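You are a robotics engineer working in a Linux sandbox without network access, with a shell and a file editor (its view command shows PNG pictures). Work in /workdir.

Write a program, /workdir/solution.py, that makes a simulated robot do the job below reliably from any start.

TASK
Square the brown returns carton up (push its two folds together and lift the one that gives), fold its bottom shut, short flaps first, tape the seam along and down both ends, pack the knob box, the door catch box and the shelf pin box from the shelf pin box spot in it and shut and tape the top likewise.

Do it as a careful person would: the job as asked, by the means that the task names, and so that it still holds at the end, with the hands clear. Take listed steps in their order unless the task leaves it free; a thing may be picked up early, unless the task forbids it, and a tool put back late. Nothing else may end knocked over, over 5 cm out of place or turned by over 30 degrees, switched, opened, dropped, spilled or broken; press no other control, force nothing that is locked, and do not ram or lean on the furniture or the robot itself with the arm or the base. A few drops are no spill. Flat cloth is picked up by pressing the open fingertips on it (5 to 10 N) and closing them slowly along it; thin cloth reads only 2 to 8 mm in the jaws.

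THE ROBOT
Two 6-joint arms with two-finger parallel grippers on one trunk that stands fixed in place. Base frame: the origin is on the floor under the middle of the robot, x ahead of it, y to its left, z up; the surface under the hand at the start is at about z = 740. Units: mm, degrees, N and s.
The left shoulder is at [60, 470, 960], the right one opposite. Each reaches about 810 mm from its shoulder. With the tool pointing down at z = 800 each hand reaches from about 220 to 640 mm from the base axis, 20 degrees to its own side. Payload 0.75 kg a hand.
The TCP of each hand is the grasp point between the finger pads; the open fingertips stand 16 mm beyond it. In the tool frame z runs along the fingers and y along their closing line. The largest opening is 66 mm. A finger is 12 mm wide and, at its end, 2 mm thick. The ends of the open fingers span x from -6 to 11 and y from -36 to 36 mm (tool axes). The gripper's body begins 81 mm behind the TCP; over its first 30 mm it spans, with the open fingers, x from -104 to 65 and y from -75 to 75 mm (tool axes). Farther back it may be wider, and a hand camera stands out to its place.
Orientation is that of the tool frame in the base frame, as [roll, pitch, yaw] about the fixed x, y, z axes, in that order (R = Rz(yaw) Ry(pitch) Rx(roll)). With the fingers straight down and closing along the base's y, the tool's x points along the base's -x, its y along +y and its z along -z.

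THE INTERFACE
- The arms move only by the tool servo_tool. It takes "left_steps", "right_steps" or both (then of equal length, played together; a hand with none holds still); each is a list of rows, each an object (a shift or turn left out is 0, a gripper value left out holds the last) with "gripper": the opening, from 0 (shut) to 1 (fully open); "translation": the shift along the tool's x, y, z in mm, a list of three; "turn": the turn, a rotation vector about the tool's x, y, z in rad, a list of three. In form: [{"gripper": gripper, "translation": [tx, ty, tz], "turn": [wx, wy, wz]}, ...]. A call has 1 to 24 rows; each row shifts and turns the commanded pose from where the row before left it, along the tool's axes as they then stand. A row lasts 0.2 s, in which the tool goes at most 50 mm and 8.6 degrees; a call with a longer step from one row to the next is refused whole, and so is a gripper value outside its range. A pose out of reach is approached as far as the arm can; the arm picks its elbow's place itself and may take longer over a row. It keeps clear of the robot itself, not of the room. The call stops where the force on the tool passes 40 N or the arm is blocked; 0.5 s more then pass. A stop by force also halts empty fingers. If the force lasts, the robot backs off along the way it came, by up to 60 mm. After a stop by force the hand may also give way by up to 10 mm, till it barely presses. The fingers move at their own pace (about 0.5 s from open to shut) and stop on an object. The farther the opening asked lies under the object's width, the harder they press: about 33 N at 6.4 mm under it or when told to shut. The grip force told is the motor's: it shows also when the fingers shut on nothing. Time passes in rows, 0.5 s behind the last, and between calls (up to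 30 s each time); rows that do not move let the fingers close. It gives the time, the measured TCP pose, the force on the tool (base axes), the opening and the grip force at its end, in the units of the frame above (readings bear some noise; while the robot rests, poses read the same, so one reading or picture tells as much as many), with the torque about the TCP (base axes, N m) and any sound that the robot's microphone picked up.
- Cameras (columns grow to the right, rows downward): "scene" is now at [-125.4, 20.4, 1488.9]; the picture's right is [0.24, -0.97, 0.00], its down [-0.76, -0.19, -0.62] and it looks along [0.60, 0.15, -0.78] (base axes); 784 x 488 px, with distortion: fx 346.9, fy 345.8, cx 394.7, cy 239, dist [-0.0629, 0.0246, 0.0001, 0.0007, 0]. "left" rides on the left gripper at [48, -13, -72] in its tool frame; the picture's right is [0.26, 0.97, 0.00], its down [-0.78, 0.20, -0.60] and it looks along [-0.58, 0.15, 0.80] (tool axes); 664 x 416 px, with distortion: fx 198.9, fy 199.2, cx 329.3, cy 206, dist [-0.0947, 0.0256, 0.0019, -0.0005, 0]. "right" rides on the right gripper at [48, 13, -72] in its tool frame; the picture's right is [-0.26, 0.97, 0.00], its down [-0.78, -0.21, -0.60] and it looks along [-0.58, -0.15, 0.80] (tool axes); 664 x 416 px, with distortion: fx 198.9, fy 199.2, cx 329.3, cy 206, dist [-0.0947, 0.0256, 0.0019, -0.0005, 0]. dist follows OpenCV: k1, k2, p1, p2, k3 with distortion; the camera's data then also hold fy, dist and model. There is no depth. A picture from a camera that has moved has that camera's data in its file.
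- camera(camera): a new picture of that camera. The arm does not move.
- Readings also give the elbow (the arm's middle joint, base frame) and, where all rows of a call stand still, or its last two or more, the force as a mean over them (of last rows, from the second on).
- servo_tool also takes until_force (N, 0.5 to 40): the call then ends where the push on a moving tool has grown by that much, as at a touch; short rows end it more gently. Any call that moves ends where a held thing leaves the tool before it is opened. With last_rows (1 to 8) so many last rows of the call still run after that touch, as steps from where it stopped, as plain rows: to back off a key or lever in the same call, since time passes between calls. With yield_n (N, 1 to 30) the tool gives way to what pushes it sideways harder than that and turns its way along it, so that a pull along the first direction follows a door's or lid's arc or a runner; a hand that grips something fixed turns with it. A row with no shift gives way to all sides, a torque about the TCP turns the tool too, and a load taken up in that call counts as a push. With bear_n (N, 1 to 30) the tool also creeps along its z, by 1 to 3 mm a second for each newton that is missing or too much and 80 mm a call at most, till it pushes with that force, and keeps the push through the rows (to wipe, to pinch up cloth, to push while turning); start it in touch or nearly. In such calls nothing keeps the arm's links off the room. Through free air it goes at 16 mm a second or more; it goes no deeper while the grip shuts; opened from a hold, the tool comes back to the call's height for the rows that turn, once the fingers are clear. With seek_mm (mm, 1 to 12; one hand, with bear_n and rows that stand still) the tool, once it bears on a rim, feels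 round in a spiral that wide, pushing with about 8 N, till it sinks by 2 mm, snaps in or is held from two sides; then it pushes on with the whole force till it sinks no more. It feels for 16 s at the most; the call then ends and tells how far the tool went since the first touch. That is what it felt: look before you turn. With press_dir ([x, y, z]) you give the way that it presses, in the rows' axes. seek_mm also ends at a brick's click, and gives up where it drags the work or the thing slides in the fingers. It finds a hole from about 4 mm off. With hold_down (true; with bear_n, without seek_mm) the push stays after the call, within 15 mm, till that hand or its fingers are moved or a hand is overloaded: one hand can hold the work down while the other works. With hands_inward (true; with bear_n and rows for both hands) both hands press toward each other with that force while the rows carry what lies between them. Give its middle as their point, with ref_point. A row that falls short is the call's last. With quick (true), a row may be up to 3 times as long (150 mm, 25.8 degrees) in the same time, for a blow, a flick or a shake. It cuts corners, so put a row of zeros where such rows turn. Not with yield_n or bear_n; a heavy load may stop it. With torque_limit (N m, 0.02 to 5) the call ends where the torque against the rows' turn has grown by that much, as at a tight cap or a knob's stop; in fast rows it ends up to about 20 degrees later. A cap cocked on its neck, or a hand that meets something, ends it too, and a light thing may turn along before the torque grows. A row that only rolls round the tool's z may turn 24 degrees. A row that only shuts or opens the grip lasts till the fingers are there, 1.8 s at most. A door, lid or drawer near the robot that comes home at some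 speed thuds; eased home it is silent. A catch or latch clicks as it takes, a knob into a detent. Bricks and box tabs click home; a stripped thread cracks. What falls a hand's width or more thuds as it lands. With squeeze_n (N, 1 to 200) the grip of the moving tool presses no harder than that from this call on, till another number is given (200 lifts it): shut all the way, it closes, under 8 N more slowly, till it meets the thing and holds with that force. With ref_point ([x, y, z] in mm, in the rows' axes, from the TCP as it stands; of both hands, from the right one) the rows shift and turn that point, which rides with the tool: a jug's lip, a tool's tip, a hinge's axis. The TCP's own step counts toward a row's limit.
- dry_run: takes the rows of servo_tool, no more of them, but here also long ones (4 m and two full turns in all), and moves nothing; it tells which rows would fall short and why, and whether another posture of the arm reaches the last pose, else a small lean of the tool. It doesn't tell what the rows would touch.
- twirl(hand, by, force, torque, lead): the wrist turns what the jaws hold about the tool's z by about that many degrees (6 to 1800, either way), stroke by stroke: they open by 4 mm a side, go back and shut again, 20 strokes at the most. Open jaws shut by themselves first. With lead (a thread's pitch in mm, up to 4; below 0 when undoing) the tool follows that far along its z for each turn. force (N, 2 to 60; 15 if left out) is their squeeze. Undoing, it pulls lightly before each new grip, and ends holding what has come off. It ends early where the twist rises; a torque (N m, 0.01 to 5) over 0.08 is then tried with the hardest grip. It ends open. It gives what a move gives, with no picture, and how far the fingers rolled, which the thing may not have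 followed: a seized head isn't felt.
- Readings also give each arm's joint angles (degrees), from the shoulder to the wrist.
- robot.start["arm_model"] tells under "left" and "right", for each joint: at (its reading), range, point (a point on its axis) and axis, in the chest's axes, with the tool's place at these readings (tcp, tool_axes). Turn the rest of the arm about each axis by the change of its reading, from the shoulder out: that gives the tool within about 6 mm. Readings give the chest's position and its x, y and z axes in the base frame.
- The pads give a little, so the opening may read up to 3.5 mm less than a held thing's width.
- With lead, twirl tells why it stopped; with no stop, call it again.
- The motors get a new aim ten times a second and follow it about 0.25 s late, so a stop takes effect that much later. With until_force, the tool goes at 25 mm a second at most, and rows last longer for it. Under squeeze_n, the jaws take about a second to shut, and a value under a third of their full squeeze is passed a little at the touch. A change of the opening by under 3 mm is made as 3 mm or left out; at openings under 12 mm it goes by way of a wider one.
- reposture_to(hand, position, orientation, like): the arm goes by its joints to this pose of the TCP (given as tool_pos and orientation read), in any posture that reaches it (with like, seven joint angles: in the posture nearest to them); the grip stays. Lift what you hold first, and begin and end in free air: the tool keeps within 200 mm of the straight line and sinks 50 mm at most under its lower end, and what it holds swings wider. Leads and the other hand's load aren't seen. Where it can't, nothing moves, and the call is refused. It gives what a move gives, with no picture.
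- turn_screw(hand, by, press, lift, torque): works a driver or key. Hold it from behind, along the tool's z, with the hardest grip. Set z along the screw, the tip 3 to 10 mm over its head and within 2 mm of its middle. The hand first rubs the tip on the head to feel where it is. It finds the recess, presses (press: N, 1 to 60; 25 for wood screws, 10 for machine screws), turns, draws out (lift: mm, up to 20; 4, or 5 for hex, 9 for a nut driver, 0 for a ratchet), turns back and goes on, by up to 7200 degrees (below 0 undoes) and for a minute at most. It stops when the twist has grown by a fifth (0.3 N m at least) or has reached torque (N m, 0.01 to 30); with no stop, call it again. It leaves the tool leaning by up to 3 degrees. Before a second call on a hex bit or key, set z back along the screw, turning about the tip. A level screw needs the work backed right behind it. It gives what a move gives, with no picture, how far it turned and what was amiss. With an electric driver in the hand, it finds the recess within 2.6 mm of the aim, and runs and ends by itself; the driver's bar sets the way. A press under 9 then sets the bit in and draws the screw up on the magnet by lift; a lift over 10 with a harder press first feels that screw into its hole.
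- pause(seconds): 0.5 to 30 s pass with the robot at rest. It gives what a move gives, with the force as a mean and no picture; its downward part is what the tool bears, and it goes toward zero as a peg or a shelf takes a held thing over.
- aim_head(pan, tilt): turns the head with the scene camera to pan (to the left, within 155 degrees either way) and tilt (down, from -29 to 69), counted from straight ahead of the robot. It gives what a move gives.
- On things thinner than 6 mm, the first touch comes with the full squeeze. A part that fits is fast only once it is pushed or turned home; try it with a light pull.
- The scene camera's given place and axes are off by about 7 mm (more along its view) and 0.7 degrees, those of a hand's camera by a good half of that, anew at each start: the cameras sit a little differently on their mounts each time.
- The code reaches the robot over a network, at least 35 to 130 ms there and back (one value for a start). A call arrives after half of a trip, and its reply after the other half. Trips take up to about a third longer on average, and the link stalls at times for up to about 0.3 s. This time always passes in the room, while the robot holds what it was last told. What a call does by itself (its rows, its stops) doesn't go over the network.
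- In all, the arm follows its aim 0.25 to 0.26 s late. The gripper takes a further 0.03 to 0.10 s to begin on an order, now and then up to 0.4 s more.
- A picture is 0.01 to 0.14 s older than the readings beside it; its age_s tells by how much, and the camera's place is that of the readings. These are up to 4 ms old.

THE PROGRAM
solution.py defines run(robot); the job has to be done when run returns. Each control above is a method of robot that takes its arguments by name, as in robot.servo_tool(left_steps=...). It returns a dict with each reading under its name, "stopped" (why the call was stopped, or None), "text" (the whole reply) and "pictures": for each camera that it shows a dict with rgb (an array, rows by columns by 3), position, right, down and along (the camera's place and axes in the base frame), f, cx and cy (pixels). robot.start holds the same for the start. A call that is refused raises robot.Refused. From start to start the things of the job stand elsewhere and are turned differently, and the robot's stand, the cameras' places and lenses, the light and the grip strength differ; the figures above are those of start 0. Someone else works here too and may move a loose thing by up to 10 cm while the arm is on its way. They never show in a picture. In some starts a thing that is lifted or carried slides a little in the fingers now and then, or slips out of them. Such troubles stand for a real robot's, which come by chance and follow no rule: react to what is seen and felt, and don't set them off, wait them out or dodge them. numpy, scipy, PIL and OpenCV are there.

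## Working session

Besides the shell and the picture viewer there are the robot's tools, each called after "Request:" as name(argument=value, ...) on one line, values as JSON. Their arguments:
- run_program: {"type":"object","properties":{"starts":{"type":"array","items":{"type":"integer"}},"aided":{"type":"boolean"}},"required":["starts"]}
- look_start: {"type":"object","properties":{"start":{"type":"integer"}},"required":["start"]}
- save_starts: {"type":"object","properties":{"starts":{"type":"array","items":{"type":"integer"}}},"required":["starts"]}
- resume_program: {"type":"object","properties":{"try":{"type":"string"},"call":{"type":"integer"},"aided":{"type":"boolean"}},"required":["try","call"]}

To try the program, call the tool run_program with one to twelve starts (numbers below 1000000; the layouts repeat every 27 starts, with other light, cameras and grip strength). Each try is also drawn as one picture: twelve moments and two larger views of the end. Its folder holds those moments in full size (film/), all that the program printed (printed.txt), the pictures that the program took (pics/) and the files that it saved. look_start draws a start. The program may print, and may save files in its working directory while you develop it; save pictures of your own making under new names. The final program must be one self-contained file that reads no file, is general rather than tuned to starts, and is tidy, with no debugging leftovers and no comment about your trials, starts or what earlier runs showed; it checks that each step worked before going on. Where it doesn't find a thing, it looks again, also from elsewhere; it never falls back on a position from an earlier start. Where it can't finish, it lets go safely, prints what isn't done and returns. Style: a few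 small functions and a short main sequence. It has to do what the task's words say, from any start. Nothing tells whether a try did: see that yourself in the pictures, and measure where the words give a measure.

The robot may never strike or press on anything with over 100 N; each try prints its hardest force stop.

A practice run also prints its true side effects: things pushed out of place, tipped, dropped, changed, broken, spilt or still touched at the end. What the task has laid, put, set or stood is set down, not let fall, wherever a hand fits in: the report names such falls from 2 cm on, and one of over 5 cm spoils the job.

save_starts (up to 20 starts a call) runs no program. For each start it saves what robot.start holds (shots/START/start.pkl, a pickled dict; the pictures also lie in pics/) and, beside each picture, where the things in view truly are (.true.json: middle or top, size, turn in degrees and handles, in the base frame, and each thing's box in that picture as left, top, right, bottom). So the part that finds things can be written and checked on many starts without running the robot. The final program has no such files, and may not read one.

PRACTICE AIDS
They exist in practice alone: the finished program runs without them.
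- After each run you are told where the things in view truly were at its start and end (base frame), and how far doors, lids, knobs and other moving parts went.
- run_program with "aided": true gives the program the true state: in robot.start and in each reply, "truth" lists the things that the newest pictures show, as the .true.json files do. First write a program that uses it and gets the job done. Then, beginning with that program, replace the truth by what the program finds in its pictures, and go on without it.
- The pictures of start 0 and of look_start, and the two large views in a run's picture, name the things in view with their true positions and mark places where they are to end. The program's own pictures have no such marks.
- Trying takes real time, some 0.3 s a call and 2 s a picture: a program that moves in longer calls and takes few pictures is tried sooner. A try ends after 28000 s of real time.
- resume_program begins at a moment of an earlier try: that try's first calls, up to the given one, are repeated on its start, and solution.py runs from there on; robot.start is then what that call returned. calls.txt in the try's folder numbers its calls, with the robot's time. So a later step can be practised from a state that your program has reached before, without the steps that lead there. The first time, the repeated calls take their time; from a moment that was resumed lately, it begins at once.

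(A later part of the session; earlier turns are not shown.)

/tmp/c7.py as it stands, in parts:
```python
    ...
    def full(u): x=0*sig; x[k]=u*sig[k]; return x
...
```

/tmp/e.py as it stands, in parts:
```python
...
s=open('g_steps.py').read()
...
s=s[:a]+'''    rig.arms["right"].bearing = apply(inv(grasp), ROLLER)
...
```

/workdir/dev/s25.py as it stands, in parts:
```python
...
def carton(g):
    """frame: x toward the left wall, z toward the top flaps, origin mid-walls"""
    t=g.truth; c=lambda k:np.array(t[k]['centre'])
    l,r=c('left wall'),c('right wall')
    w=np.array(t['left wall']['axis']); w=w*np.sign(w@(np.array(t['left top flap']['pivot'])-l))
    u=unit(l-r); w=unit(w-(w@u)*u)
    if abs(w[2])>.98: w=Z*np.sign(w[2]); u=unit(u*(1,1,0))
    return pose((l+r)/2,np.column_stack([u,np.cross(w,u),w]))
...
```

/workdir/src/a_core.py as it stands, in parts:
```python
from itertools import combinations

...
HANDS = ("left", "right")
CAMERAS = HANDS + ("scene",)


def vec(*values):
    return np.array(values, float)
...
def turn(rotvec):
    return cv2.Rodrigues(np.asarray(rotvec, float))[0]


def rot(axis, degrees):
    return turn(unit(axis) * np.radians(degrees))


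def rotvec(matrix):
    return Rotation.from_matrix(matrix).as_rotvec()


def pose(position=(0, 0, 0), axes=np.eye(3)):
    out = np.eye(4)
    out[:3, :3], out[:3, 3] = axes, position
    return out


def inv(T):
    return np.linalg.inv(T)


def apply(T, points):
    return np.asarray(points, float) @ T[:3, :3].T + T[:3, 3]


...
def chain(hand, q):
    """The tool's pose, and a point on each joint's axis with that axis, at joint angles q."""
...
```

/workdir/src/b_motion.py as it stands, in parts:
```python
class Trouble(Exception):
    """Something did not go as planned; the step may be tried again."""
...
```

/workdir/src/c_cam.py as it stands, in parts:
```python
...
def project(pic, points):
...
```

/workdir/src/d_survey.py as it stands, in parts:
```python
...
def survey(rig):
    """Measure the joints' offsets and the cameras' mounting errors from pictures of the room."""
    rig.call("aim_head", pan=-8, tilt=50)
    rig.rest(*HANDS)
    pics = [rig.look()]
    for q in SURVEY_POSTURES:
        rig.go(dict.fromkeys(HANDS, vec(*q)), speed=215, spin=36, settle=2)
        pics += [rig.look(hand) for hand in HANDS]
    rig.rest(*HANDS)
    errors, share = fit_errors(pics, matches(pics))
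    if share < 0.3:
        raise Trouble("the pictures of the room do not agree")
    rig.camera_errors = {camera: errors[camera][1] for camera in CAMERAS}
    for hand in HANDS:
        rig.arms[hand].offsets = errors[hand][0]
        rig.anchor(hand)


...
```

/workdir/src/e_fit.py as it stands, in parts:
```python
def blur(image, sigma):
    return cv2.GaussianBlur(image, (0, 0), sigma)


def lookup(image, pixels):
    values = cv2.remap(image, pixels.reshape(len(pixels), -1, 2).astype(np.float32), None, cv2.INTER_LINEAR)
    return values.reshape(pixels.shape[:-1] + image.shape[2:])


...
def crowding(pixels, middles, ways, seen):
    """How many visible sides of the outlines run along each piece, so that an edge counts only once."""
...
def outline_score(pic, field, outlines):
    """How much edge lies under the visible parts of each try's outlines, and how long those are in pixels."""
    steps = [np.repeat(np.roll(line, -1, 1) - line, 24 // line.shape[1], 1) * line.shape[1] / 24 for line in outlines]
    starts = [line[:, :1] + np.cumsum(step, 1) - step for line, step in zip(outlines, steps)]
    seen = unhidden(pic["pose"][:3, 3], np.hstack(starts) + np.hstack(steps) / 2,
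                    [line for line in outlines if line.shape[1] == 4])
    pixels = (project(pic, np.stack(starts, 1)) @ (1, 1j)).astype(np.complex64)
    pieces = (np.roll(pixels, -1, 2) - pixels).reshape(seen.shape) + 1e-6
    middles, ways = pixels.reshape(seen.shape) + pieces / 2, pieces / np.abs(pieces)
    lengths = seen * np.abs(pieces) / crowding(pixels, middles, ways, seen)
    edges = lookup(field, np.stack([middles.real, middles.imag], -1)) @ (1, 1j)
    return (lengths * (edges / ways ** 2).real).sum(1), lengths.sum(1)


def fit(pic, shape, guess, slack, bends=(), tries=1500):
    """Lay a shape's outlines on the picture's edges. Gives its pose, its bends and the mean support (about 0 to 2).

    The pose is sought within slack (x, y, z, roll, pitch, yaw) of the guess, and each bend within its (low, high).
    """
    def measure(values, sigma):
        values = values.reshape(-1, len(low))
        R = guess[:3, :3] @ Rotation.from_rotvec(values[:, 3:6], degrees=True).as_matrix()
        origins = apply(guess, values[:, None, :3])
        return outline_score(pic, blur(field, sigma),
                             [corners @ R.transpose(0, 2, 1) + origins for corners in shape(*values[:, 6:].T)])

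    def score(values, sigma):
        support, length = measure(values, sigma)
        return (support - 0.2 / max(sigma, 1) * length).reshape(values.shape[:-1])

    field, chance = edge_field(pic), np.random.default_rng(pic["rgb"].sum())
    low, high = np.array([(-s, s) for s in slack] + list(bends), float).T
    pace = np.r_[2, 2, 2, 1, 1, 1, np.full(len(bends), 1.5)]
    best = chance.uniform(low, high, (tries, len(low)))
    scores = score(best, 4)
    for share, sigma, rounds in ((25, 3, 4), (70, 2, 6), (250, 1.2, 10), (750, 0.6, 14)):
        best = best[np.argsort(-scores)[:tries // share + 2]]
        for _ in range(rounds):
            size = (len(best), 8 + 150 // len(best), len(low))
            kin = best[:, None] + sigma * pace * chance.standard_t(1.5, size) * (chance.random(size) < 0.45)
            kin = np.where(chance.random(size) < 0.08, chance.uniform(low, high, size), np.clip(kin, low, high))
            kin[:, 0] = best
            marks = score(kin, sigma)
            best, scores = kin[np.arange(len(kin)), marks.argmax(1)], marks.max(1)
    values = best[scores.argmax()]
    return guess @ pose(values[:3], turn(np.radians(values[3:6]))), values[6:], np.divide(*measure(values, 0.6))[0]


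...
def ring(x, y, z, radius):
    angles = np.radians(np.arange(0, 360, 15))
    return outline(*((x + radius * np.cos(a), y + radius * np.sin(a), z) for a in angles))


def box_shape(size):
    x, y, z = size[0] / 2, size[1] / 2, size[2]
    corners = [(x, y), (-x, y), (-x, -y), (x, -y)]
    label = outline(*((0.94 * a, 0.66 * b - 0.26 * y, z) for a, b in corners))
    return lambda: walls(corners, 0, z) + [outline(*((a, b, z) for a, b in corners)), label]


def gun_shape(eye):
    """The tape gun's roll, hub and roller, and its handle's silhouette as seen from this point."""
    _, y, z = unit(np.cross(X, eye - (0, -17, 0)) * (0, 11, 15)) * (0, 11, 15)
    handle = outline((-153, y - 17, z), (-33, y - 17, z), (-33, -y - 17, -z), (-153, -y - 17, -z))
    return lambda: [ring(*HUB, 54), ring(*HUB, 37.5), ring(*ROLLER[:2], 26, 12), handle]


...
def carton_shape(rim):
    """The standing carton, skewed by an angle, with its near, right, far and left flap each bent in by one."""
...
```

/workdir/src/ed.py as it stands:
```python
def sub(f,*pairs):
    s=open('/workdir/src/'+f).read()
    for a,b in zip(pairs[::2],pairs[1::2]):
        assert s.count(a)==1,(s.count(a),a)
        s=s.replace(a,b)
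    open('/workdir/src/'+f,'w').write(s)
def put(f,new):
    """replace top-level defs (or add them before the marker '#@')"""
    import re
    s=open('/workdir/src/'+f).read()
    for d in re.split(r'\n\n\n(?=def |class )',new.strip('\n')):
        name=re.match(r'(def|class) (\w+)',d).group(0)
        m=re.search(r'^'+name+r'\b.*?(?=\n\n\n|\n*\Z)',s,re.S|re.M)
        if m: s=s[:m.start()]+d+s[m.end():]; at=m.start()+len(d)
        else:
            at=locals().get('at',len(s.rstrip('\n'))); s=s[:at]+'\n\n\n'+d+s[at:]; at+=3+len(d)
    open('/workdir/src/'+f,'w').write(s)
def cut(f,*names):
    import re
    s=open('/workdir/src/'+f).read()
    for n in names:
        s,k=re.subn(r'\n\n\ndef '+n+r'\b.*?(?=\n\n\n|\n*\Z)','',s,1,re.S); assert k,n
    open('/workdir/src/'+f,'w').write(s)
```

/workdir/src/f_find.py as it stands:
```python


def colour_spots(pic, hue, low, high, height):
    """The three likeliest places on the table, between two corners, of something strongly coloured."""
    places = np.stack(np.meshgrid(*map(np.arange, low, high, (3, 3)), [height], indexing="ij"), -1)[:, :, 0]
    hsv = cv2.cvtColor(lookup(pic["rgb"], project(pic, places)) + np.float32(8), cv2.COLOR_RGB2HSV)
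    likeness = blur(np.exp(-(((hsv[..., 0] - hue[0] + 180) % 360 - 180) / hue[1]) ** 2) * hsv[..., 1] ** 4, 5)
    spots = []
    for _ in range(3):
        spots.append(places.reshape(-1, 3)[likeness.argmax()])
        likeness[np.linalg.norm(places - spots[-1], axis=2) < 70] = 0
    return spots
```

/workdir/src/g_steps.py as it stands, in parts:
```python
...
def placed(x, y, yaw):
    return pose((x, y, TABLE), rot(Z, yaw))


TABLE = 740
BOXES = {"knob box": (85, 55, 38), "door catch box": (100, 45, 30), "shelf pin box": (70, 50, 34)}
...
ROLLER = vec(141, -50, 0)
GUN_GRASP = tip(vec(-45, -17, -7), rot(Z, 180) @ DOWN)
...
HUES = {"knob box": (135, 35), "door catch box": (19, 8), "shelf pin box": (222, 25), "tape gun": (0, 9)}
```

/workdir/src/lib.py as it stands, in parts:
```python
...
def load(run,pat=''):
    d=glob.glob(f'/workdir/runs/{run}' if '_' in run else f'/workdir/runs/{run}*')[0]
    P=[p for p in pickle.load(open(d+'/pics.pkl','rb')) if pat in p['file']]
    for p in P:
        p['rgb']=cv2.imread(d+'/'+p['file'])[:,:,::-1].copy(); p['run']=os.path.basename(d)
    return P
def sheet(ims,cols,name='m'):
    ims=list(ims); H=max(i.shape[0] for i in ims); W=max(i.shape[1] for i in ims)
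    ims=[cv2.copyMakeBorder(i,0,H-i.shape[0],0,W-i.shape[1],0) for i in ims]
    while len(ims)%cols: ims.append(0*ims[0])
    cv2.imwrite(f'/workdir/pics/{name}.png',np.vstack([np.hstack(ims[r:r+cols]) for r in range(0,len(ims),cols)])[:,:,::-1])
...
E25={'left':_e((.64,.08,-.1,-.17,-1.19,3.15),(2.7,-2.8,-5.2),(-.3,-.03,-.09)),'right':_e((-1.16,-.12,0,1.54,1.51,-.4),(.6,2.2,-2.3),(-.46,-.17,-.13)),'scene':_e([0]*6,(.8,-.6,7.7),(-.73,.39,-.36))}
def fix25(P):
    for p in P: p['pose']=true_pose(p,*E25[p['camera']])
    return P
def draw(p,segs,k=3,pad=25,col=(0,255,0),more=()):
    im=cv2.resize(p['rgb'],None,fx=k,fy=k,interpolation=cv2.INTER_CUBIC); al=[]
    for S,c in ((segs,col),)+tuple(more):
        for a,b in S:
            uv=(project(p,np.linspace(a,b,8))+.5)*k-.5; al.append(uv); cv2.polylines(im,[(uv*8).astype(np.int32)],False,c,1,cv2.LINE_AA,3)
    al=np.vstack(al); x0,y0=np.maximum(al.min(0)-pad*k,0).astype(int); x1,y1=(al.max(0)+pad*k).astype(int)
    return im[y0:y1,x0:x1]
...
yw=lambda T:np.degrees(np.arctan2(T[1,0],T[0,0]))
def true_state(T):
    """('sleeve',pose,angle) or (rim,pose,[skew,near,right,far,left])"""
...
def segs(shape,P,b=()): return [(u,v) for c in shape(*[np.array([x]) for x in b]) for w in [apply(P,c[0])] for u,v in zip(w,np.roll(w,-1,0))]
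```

View /workdir/pics/m.png

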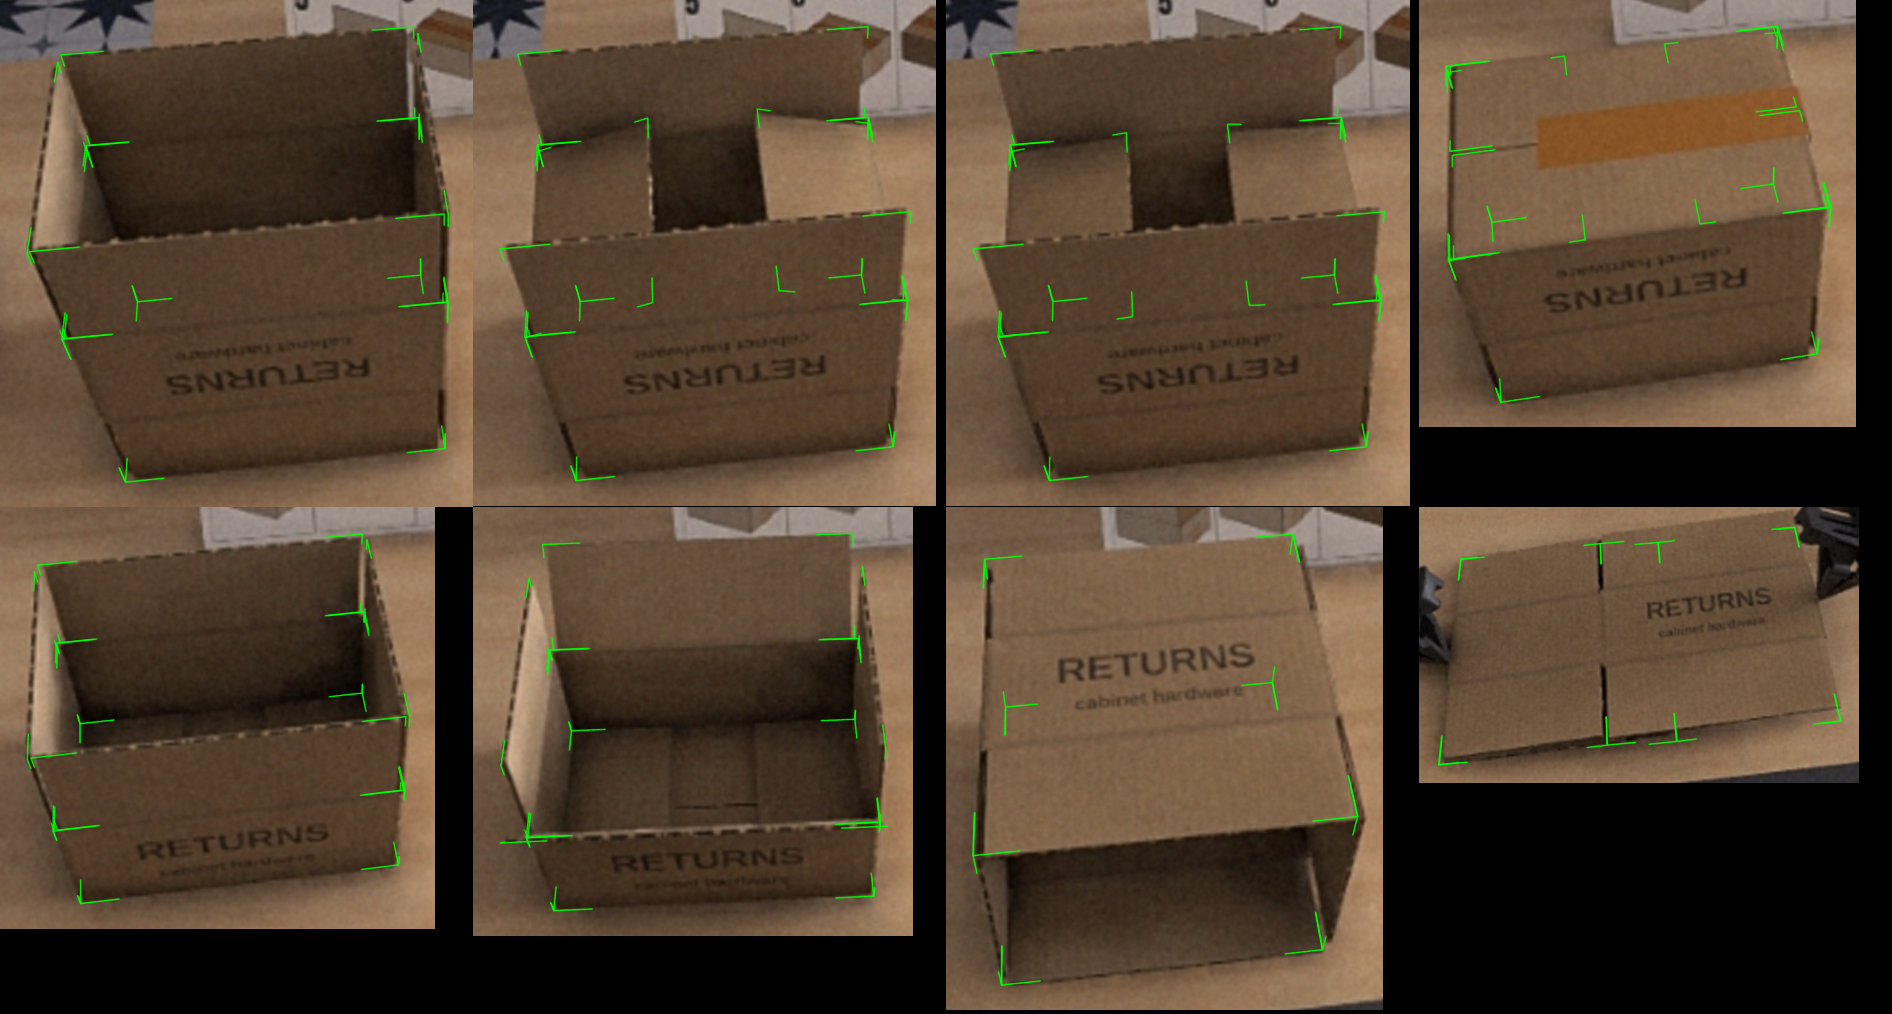

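```bash
cd /workdir/src; cat >> f_find.py <<'E'


def search(rig, what, locate):
    """Look for a thing with the head camera; if it is not seen well, look again with the head turned."""
    for pan, tilt in ((0, 0), (14, 4), (-14, 4)):
        if pan:
            rig.call("aim_head", pan=HEAD["pan"] + pan, tilt=HEAD["tilt"] + tilt)
        found = locate(rig.look())
        if pan:
            rig.call("aim_head", **HEAD)
        if found.support > 0.75:
            return found
    raise Trouble(f"the {what} is not to be seen")


def find_box(rig, name):
    def locate(pic):
        spot = colour_spot(pic, HUES[name], (190, -150), (740, 470), TABLE + 25)
        return fit(pic, box_shape(BOXES[name]), placed(*spot[:2], 0), (62, 62, 0, 0, 0, 200), tries=4000)

    return search(rig, name, locate).place


def find_gun(rig):
    def locate(pic):
        guess = pose(colour_spot(pic, HUES["tape gun"], (190, -780), (760, -250), TABLE + 29), rot(Z, 10))
        shape = gun_shape(apply(inv(guess), pic["pose"][:3, 3]))
        return fit(pic, shape, guess @ pose(30 * X), (120, 90, 0, 0, 0, 75), tries=8000)

    return search(rig, "tape gun", locate).place


def find_sleeve(rig):
    def locate(pic):
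        return max((fit(pic, sleeve_shape, placed(430, -20, 90), (230, 170, 0, 0, 0, 45), [angles], 9000)
                    for angles in ((1, 4), (4, 105))), key=lambda found: found.score)

    rig.carton = search(rig, "carton", locate)
    return rig.carton.place, rig.carton.bends[0]


def find_carton(rig, rim, shut=False):
    """Where the standing carton is, and by how much its near, right, far and left flap are bent in."""
    bends = [(-2, 2)] + [(90, 90)] * 4 if shut else [(-10, 10)] + [(-45, 72), (-8, 90)] * 2
    rig.carton = search(rig, "carton", lambda pic: fit(pic, carton_shape(rim), placed(405, -30, 110),
                                                       (150, 115, 0, 0, 0, 45), bends, 12000))
    return rig.carton.place, rig.carton.bends[1:]


def refit(rig, camera, what, shape, place, slack, bends=()):
    """Find a thing again close to where it should be."""
    found = fit(rig.look(camera), shape, place, slack, bends)
    if found.support < 0.5:
        raise Trouble(f"the {what} is not where it should be")
    return found


def confirm_carton(rig):
    shape, place, bends = rig.carton[:3]
    return refit(rig, "scene", "carton", shape, place, (14, 14, 0, 0, 0, 5), zip(bends, bends)).place


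def confirm_box(rig, name, place):
    return refit(rig, "left", name, box_shape(BOXES[name]), place, (14, 14, 0, 0, 0, 10)).place


def confirm_gun(rig, place, slack):
    eye = (inv(place) @ rig.at("right") @ rig.mounts["right"])[:3, 3]
    return refit(rig, "right", "tape gun", gun_shape(eye), place, slack).place


def gun_in_hand(rig):
    """The hand's pose in the frame of the gun that it holds."""
    return inv(confirm_gun(rig, rig.at("right") @ inv(GUN_GRASP), (25, 3, 15, 3, 15, 2))) @ rig.at("right")


def has_buckled(rig, sleeve):
    """Whether the flat carton, lifted by one fold, has begun to open and is not just tilted like a plank."""
    halfway = sleeve @ pose(4 * Z, rot(Y, 2))
    return refit(rig, "scene", "carton", sleeve_shape, halfway, (15, 15, 5, 0, 2.5, 4), [(1, 18)]).bends[0] > 8


def taped(pic, place, spots):
    """Whether tape covers each of these spots (along, height) on the carton's middle line."""
    points = [[(along, across, height) for across in (-7, 7, -62, 62)] for along, height in spots]
    colours = lookup(blur(pic["rgb"] + np.float32(4), 1), project(pic, apply(place, points)))
    warmth = np.log(colours[..., 0] / colours[..., 2])
    return warmth[:, :2].min(1) - np.median(warmth[:, 2:])
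E
./py - <<'E'
from ed import *
put('f_find.py','''
def colour_spots(pic):
    pass
''')
sub('f_find.py','''def colour_spots(pic):
    pass''','''def colour_spot(pic, hue, low, high, height):
    """The place on the table, between two corners, that shows most of a strong hue (its middle and spread)."""
    places = np.stack(np.meshgrid(*map(np.arange, low, high, (3, 3)), [height], indexing="ij"), -1)[:, :, 0]
    hsv = cv2.cvtColor(lookup(pic["rgb"], project(pic, places)) + np.float32(8), cv2.COLOR_RGB2HSV)
    likeness = blur(np.exp(-(((hsv[..., 0] - hue[0] + 180) % 360 - 180) / hue[1]) ** 2) * hsv[..., 1] ** 4, 5)
    return places.reshape(-1, 3)[likeness.argmax()]''')
sub('e_fit.py','''    return guess @ pose(values[:3], turn(np.radians(values[3:6]))), values[6:], np.divide(*measure(values, 0.6))[0]''','''    return Sighting(shape, guess @ pose(values[:3], turn(np.radians(values[3:6]))), values[6:], scores.max(),
                    np.divide(*measure(values, 0.6))[0])''','np.full(len(bends), 1.5)','np.full(len(low) - 6, 1.5)',
" Gives its pose, its bends and the mean support (about 0 to 2).","; their mean support runs from 0 to about 2.","edges.; their","edges; their")
sub('a_core.py','from itertools','from collections import namedtuple\nfrom itertools','CAMERAS = HANDS + ("scene",)\n','CAMERAS = HANDS + ("scene",)\nHEAD = {"pan": -8, "tilt": 50}\nSighting = namedtuple("Sighting", "shape place bends score support")\n')
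sub('d_survey.py','pan=-8, tilt=50','**HEAD')
E
cat > /tmp/v4.py <<'E'
from lib import *
np.set_printoptions(precision=1)
F=fit; last=[]
def fit(*a,**k): r=F(*a,**k); last.append(r); return r
class R:
    def __init__(s,run,f): s.p=fix25(load(run,f))[0]; s.mounts={'right':s.p.get('mount')}; s.T=s.p['truth']
    def look(s,c=0): return s.p
    def at(s,h): return chain(h,s.p['joints']+E25[h][0])[0]
    def call(s,*a,**k): pass
import lib; lib.fit=fit; ims=[]
def show(r,k): f=last[-1]; print('   ',r.p['file'],f.place[:3,3],'%.1f'%yw(f.place),f.bends,'%.2f'%f.support); ims.append(draw(r.p,segs(f.shape,f.place,f.bends),k,10))
for run,f in (('043','p074'),('043','p076'),('039','p074')):
    r=R(run,f); print(has_buckled(r,placed(400,100,90)),r.T['left wall']['now']); show(r,2)
ims=ims[:2]
for run in ('046','047'):
    r=R(run,'p161'); D=gun_in_hand(r)@inv(GUN_GRASP); print(D[:3,3],np.degrees(rotvec(D[:3,:3])),apply(inv(D),ROLLER)-ROLLER); show(r,1)
r=R('047','p251'); confirm_box(r,'knob box',placed(369,362,90)); show(r,2)
r=R('047','p248')
for n in BOXES: find_box(r,n); show(r,4); ims.pop()
find_gun(r); show(r,3); print(r.T['red tape gun'])
for run,f in (('046','p194'),('047','p214'),('047','p221'),('046','p208'),('047','p149'),('047','p160')):
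    r=R(run,f)
    try: P,_=find_carton(r,187,True)
    except Trouble: P=last[-1].place
    show(r,2); ims.pop(); print(true_state(r.T)[1][:2,3],taped(r.p,P,[(a,189) for a in range(-110,111,20)]),taped(r.p,P,[(124,189-d) for d in (12,29,47,66)]))
r=R('046','p144'); find_carton(r,187); show(r,2); print(true_state(r.T)[1][:2,3]); ims[2]=ims.pop()
sheet(ims,3)
E
./py /tmp/v4.py
```

```text
False 2.0
    p074_square_scene.png [406.3  86.8 740.8] 87.3 [4.4] 1.24
True 12.0
    p076_square_scene.png [400.6  84.9 740.1] 88.5 [12.1] 1.26
True 11.2
    p074_square_scene.png [401.   91.2 740.3] 88.8 [11.7] 1.27Traceback (most recent call last):
  File "/tmp/v4.py", line 16, in <module>
    r=R(run,'p161'); D=gun_in_hand(r)@inv(GUN_GRASP); print(D[:3,3],np.degrees(rotvec(D[:3,:3])),apply(inv(D),ROLLER)-ROLLER); show(r,1)
                       ~~~~~~~~~~~^^^
  File "/workdir/src/f_find.py", line 82, in gun_in_hand
    return inv(confirm_gun(rig, rig.at("right") @ inv(GUN_GRASP), (25, 3, 15, 3, 15, 2))) @ rig.at("right")
               ~~~~~~~~~~~^^^^^^^^^^^^^^^^^^^^^^^^^^^^^^^^^^^^^^^^^^^^^^^^^^^^^^^^^^^^^^
  File "/workdir/src/f_find.py", line 77, in confirm_gun
    return refit(rig, "right", "tape gun", gun_shape(eye), place, slack).place
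           ~~~~~^^^^^^^^^^^^^^^^^^^^^^^^^^^^^^^^^^^^^^^^^^^^^^^^^^^^^^^^
  File "/workdir/src/f_find.py", line 62, in refit
    raise Trouble(f"the {what} is not where it should be")
lib.Trouble: the tape gun is not where it should be
```

View /workdir/pics/m.png

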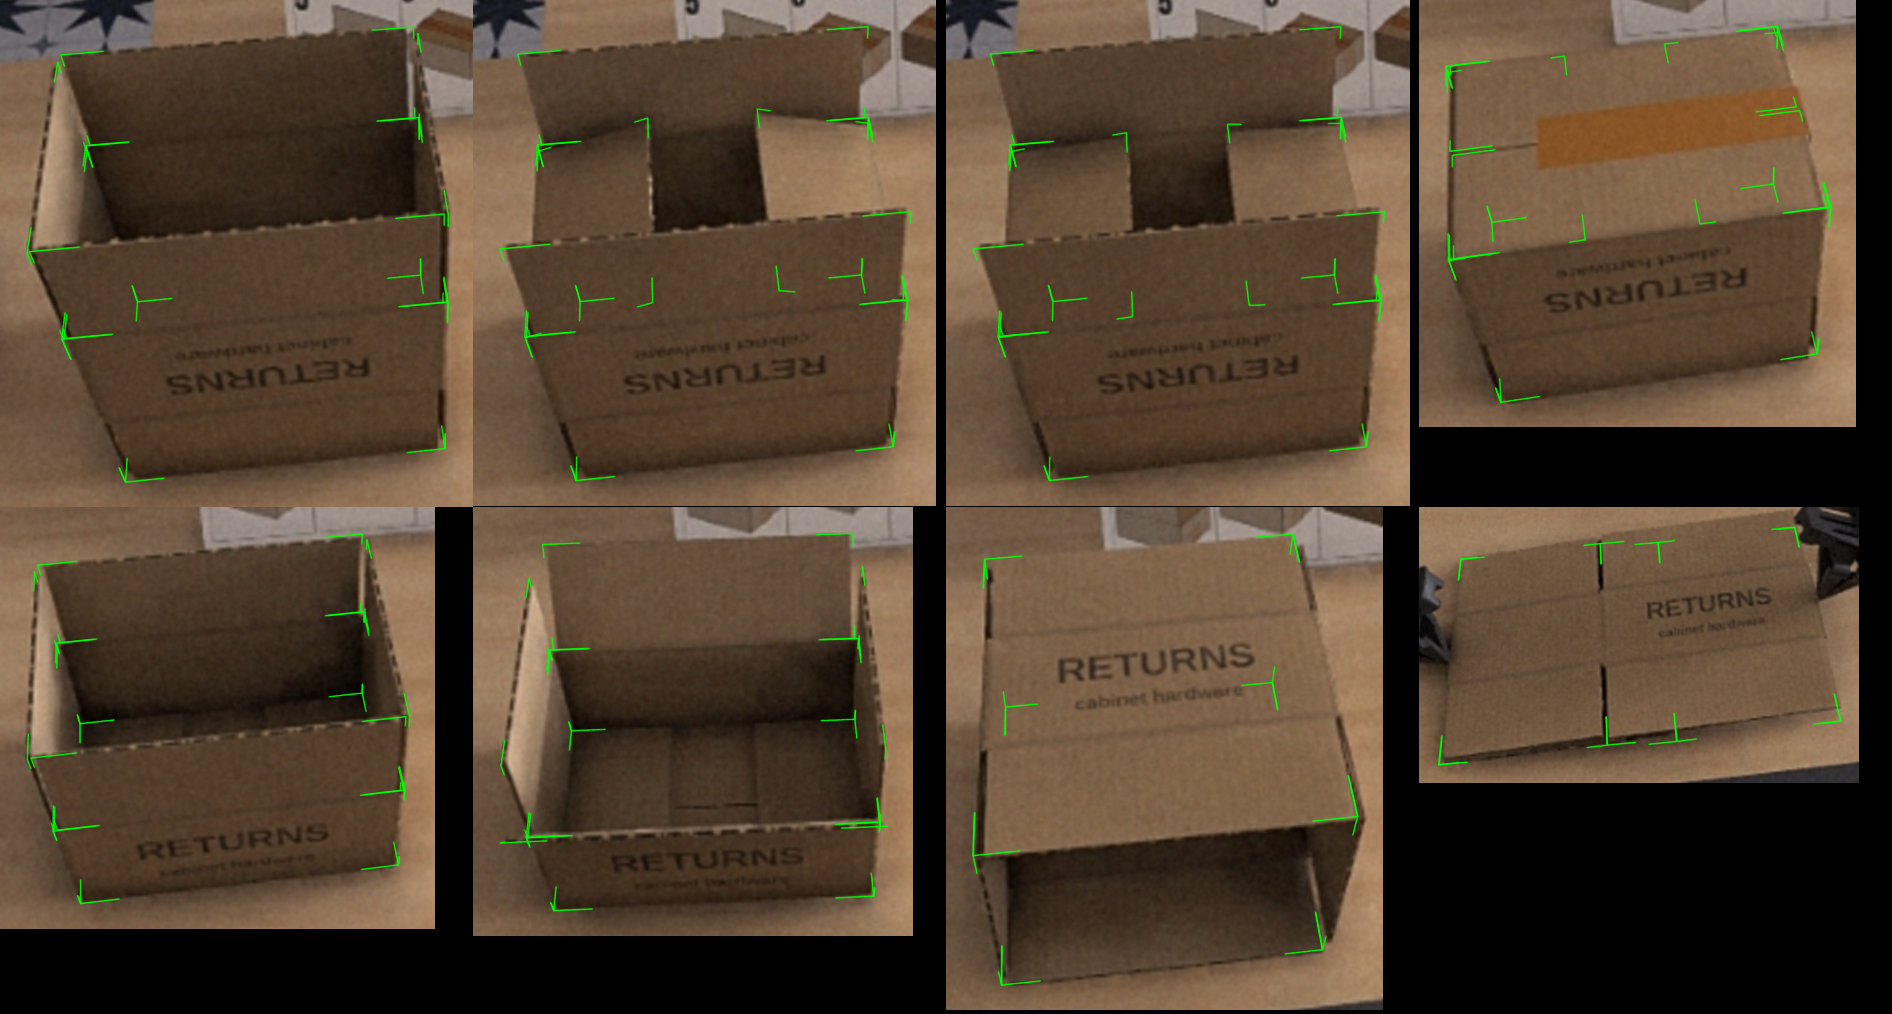

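```bash
cd /workdir/src; ./py - <<'E'
from ed import *
sub('e_fit.py','''    lengths = seen * np.abs(pieces) / crowding(pixels, middles, ways, seen)
    edges = lookup(field, np.stack([middles.real, middles.imag], -1)) @ (1, 1j)
''','''    edges = lookup(field, np.stack([middles.real, middles.imag], -1)) @ (1, 1j)
    lengths = seen * (edges != 0) * np.abs(pieces) / crowding(pixels, middles, ways, seen)
''','lengths.sum(1)\n','lengths.sum(1) + 1\n','    angles = np.radians(np.arange(0, 360, 15))\n','    angles, radius = np.radians(np.arange(0, 360, 15)), radius / np.cos(np.radians(7.5))\n')
E
./py /tmp/v4.py | tail -n +7
```

```text
[-0.8 -1.5  0.1] [-1.6 -2.2 -2. ] [ 2.3  6.6 -6.8]
    p161_tape1_right.png [ 615.  -273.4 1063.5] 133.8 [] 1.65
[ 1.7 -3.   1.2] [-2.5 -8.  -1.7] [ -2.1   7.6 -22.6]
    p161_tape1_right.png [ 615.7 -273.5 1064.3] 122.2 [] 1.56
    p251_pack_left.png [373.  358.6 740. ] 89.4 [] 1.60
    p248_pack_scene.png [371.8 357.9 740. ] 89.7 [] 1.35
    p248_pack_scene.png [456.2 351.3 740. ] 90.2 [] 1.30
    p248_pack_scene.png [540.8 349.2 740. ] -89.8 [] 1.42
    p248_pack_scene.png [ 414.  -549.2  769. ] 8.2 [] 1.60
{'name': 'red tape gun', 'centre': [419.0, -547.0, 769.0], 'size': [307.0, 125.0, 58.0], 'yaw': 10.0, 'tilt': 0, 'foot_top_z': [740.0, 798.0], 'handles': [[330.0, -580.0, 769.0]]}
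    p194_flip_scene.png [325.7  -6.6 740. ] 140.1 [ 0.5 90.  90.  90.  90. ] 1.44Traceback (most recent call last):
  File "/tmp/v4.py", line 25, in <module>
    show(r,2); ims.pop(); print(true_state(r.T)[1][:2,3],taped(r.p,P,[(a,189) for a in range(-110,111,20)]),taped(r.p,P,[(124,189-d) for d in (12,29,47,66)]))
                                ~~~~~~~~~~~~~~~^^^
TypeError: 'NoneType' object is not subscriptable
```

```bash
cd /workdir/src; sed -i 's/print(true_state(r.T)\[1\]\[:2,3\],taped/print((true_state(r.T) or (0,np.eye(4)))[1][:2,3],taped/; s/; print(true_state(r.T)\[1\]\[:2,3\]); ims/; ims/' /tmp/v4.py; ./py /tmp/v4.py | tail -n +17 && ls -la ../pics/m.png
```

```text
    p194_flip_scene.png [325.7  -6.6 740. ] 140.1 [ 0.5 90.  90.  90.  90. ] 1.44
[0. 0.] [ 0.6  0.6  0.6  0.7  0.6  0.6  0.7  0.7  0.6 -0.  -0.  -0. ] [ 0. -0. -0. -0.]
    p214_flip_scene.png [405.2 -79.6 740. ] 136.9 [ 0.1 90.  90.  90.  90. ] 1.41
[0. 0.] [0.3 0.4 0.4 0.5 0.5 0.6 0.6 0.7 0.6 0.6 0.7 0.6] [ 0.8  0.7  0.3 -0. ]
    p221_flip_scene.png [391.   -5.2 740. ] 97.9 [ 1.3 90.  90.  90.  90. ] 1.71
[390.   -1.8] [0.5 0.6 0.6 0.7 0.6 0.7 0.7 0.7 0.7 0.7 0.7 0.7] [ 0.2  0.1  0.1 -0. ]
    p208_flip_scene.png [396.    2.9 740. ] 92.4 [ 1.7 90.  90.  90.  90. ] 1.63
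[396.4   7.2] [ 0.5  0.6  0.6  0.7  0.7  0.7  0.7  0.7  0.7 -0.  -0.  -0. ] [-0.1 -0.  -0.1 -0. ]
    p149_tape1_scene.png [408.8 -87.3 740. ] 137.6 [ 0.4 90.  90.  90.  90. ] 1.25
[408.7 -82.6] [-0.1 -0.  -0.  -0.  -0.  -0.  -0.5 -0.5 -0.4 -0.4 -0.  -0.5] [-0. -0. -0.  0.]
    p160_tape1_scene.png [406.  -84.7 740. ] 137.5 [-2. 90. 90. 90. 90.] 1.14
[408.7 -81.6] [-0.  -0.  -0.  -0.  -0.  -0.1 -0.5 -0.4 -0.4 -0.3 -0.  -0.5] [-0. -0.  0.  0.]
    p144_tape1_scene.png [406.6 -88.1 740. ] 137.9 [ 0.4 51.9 25.2 53.4 84.9] 1.35
-rw-r--r-- 1 agent agent 1106252 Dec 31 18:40 ../pics/m.png
```

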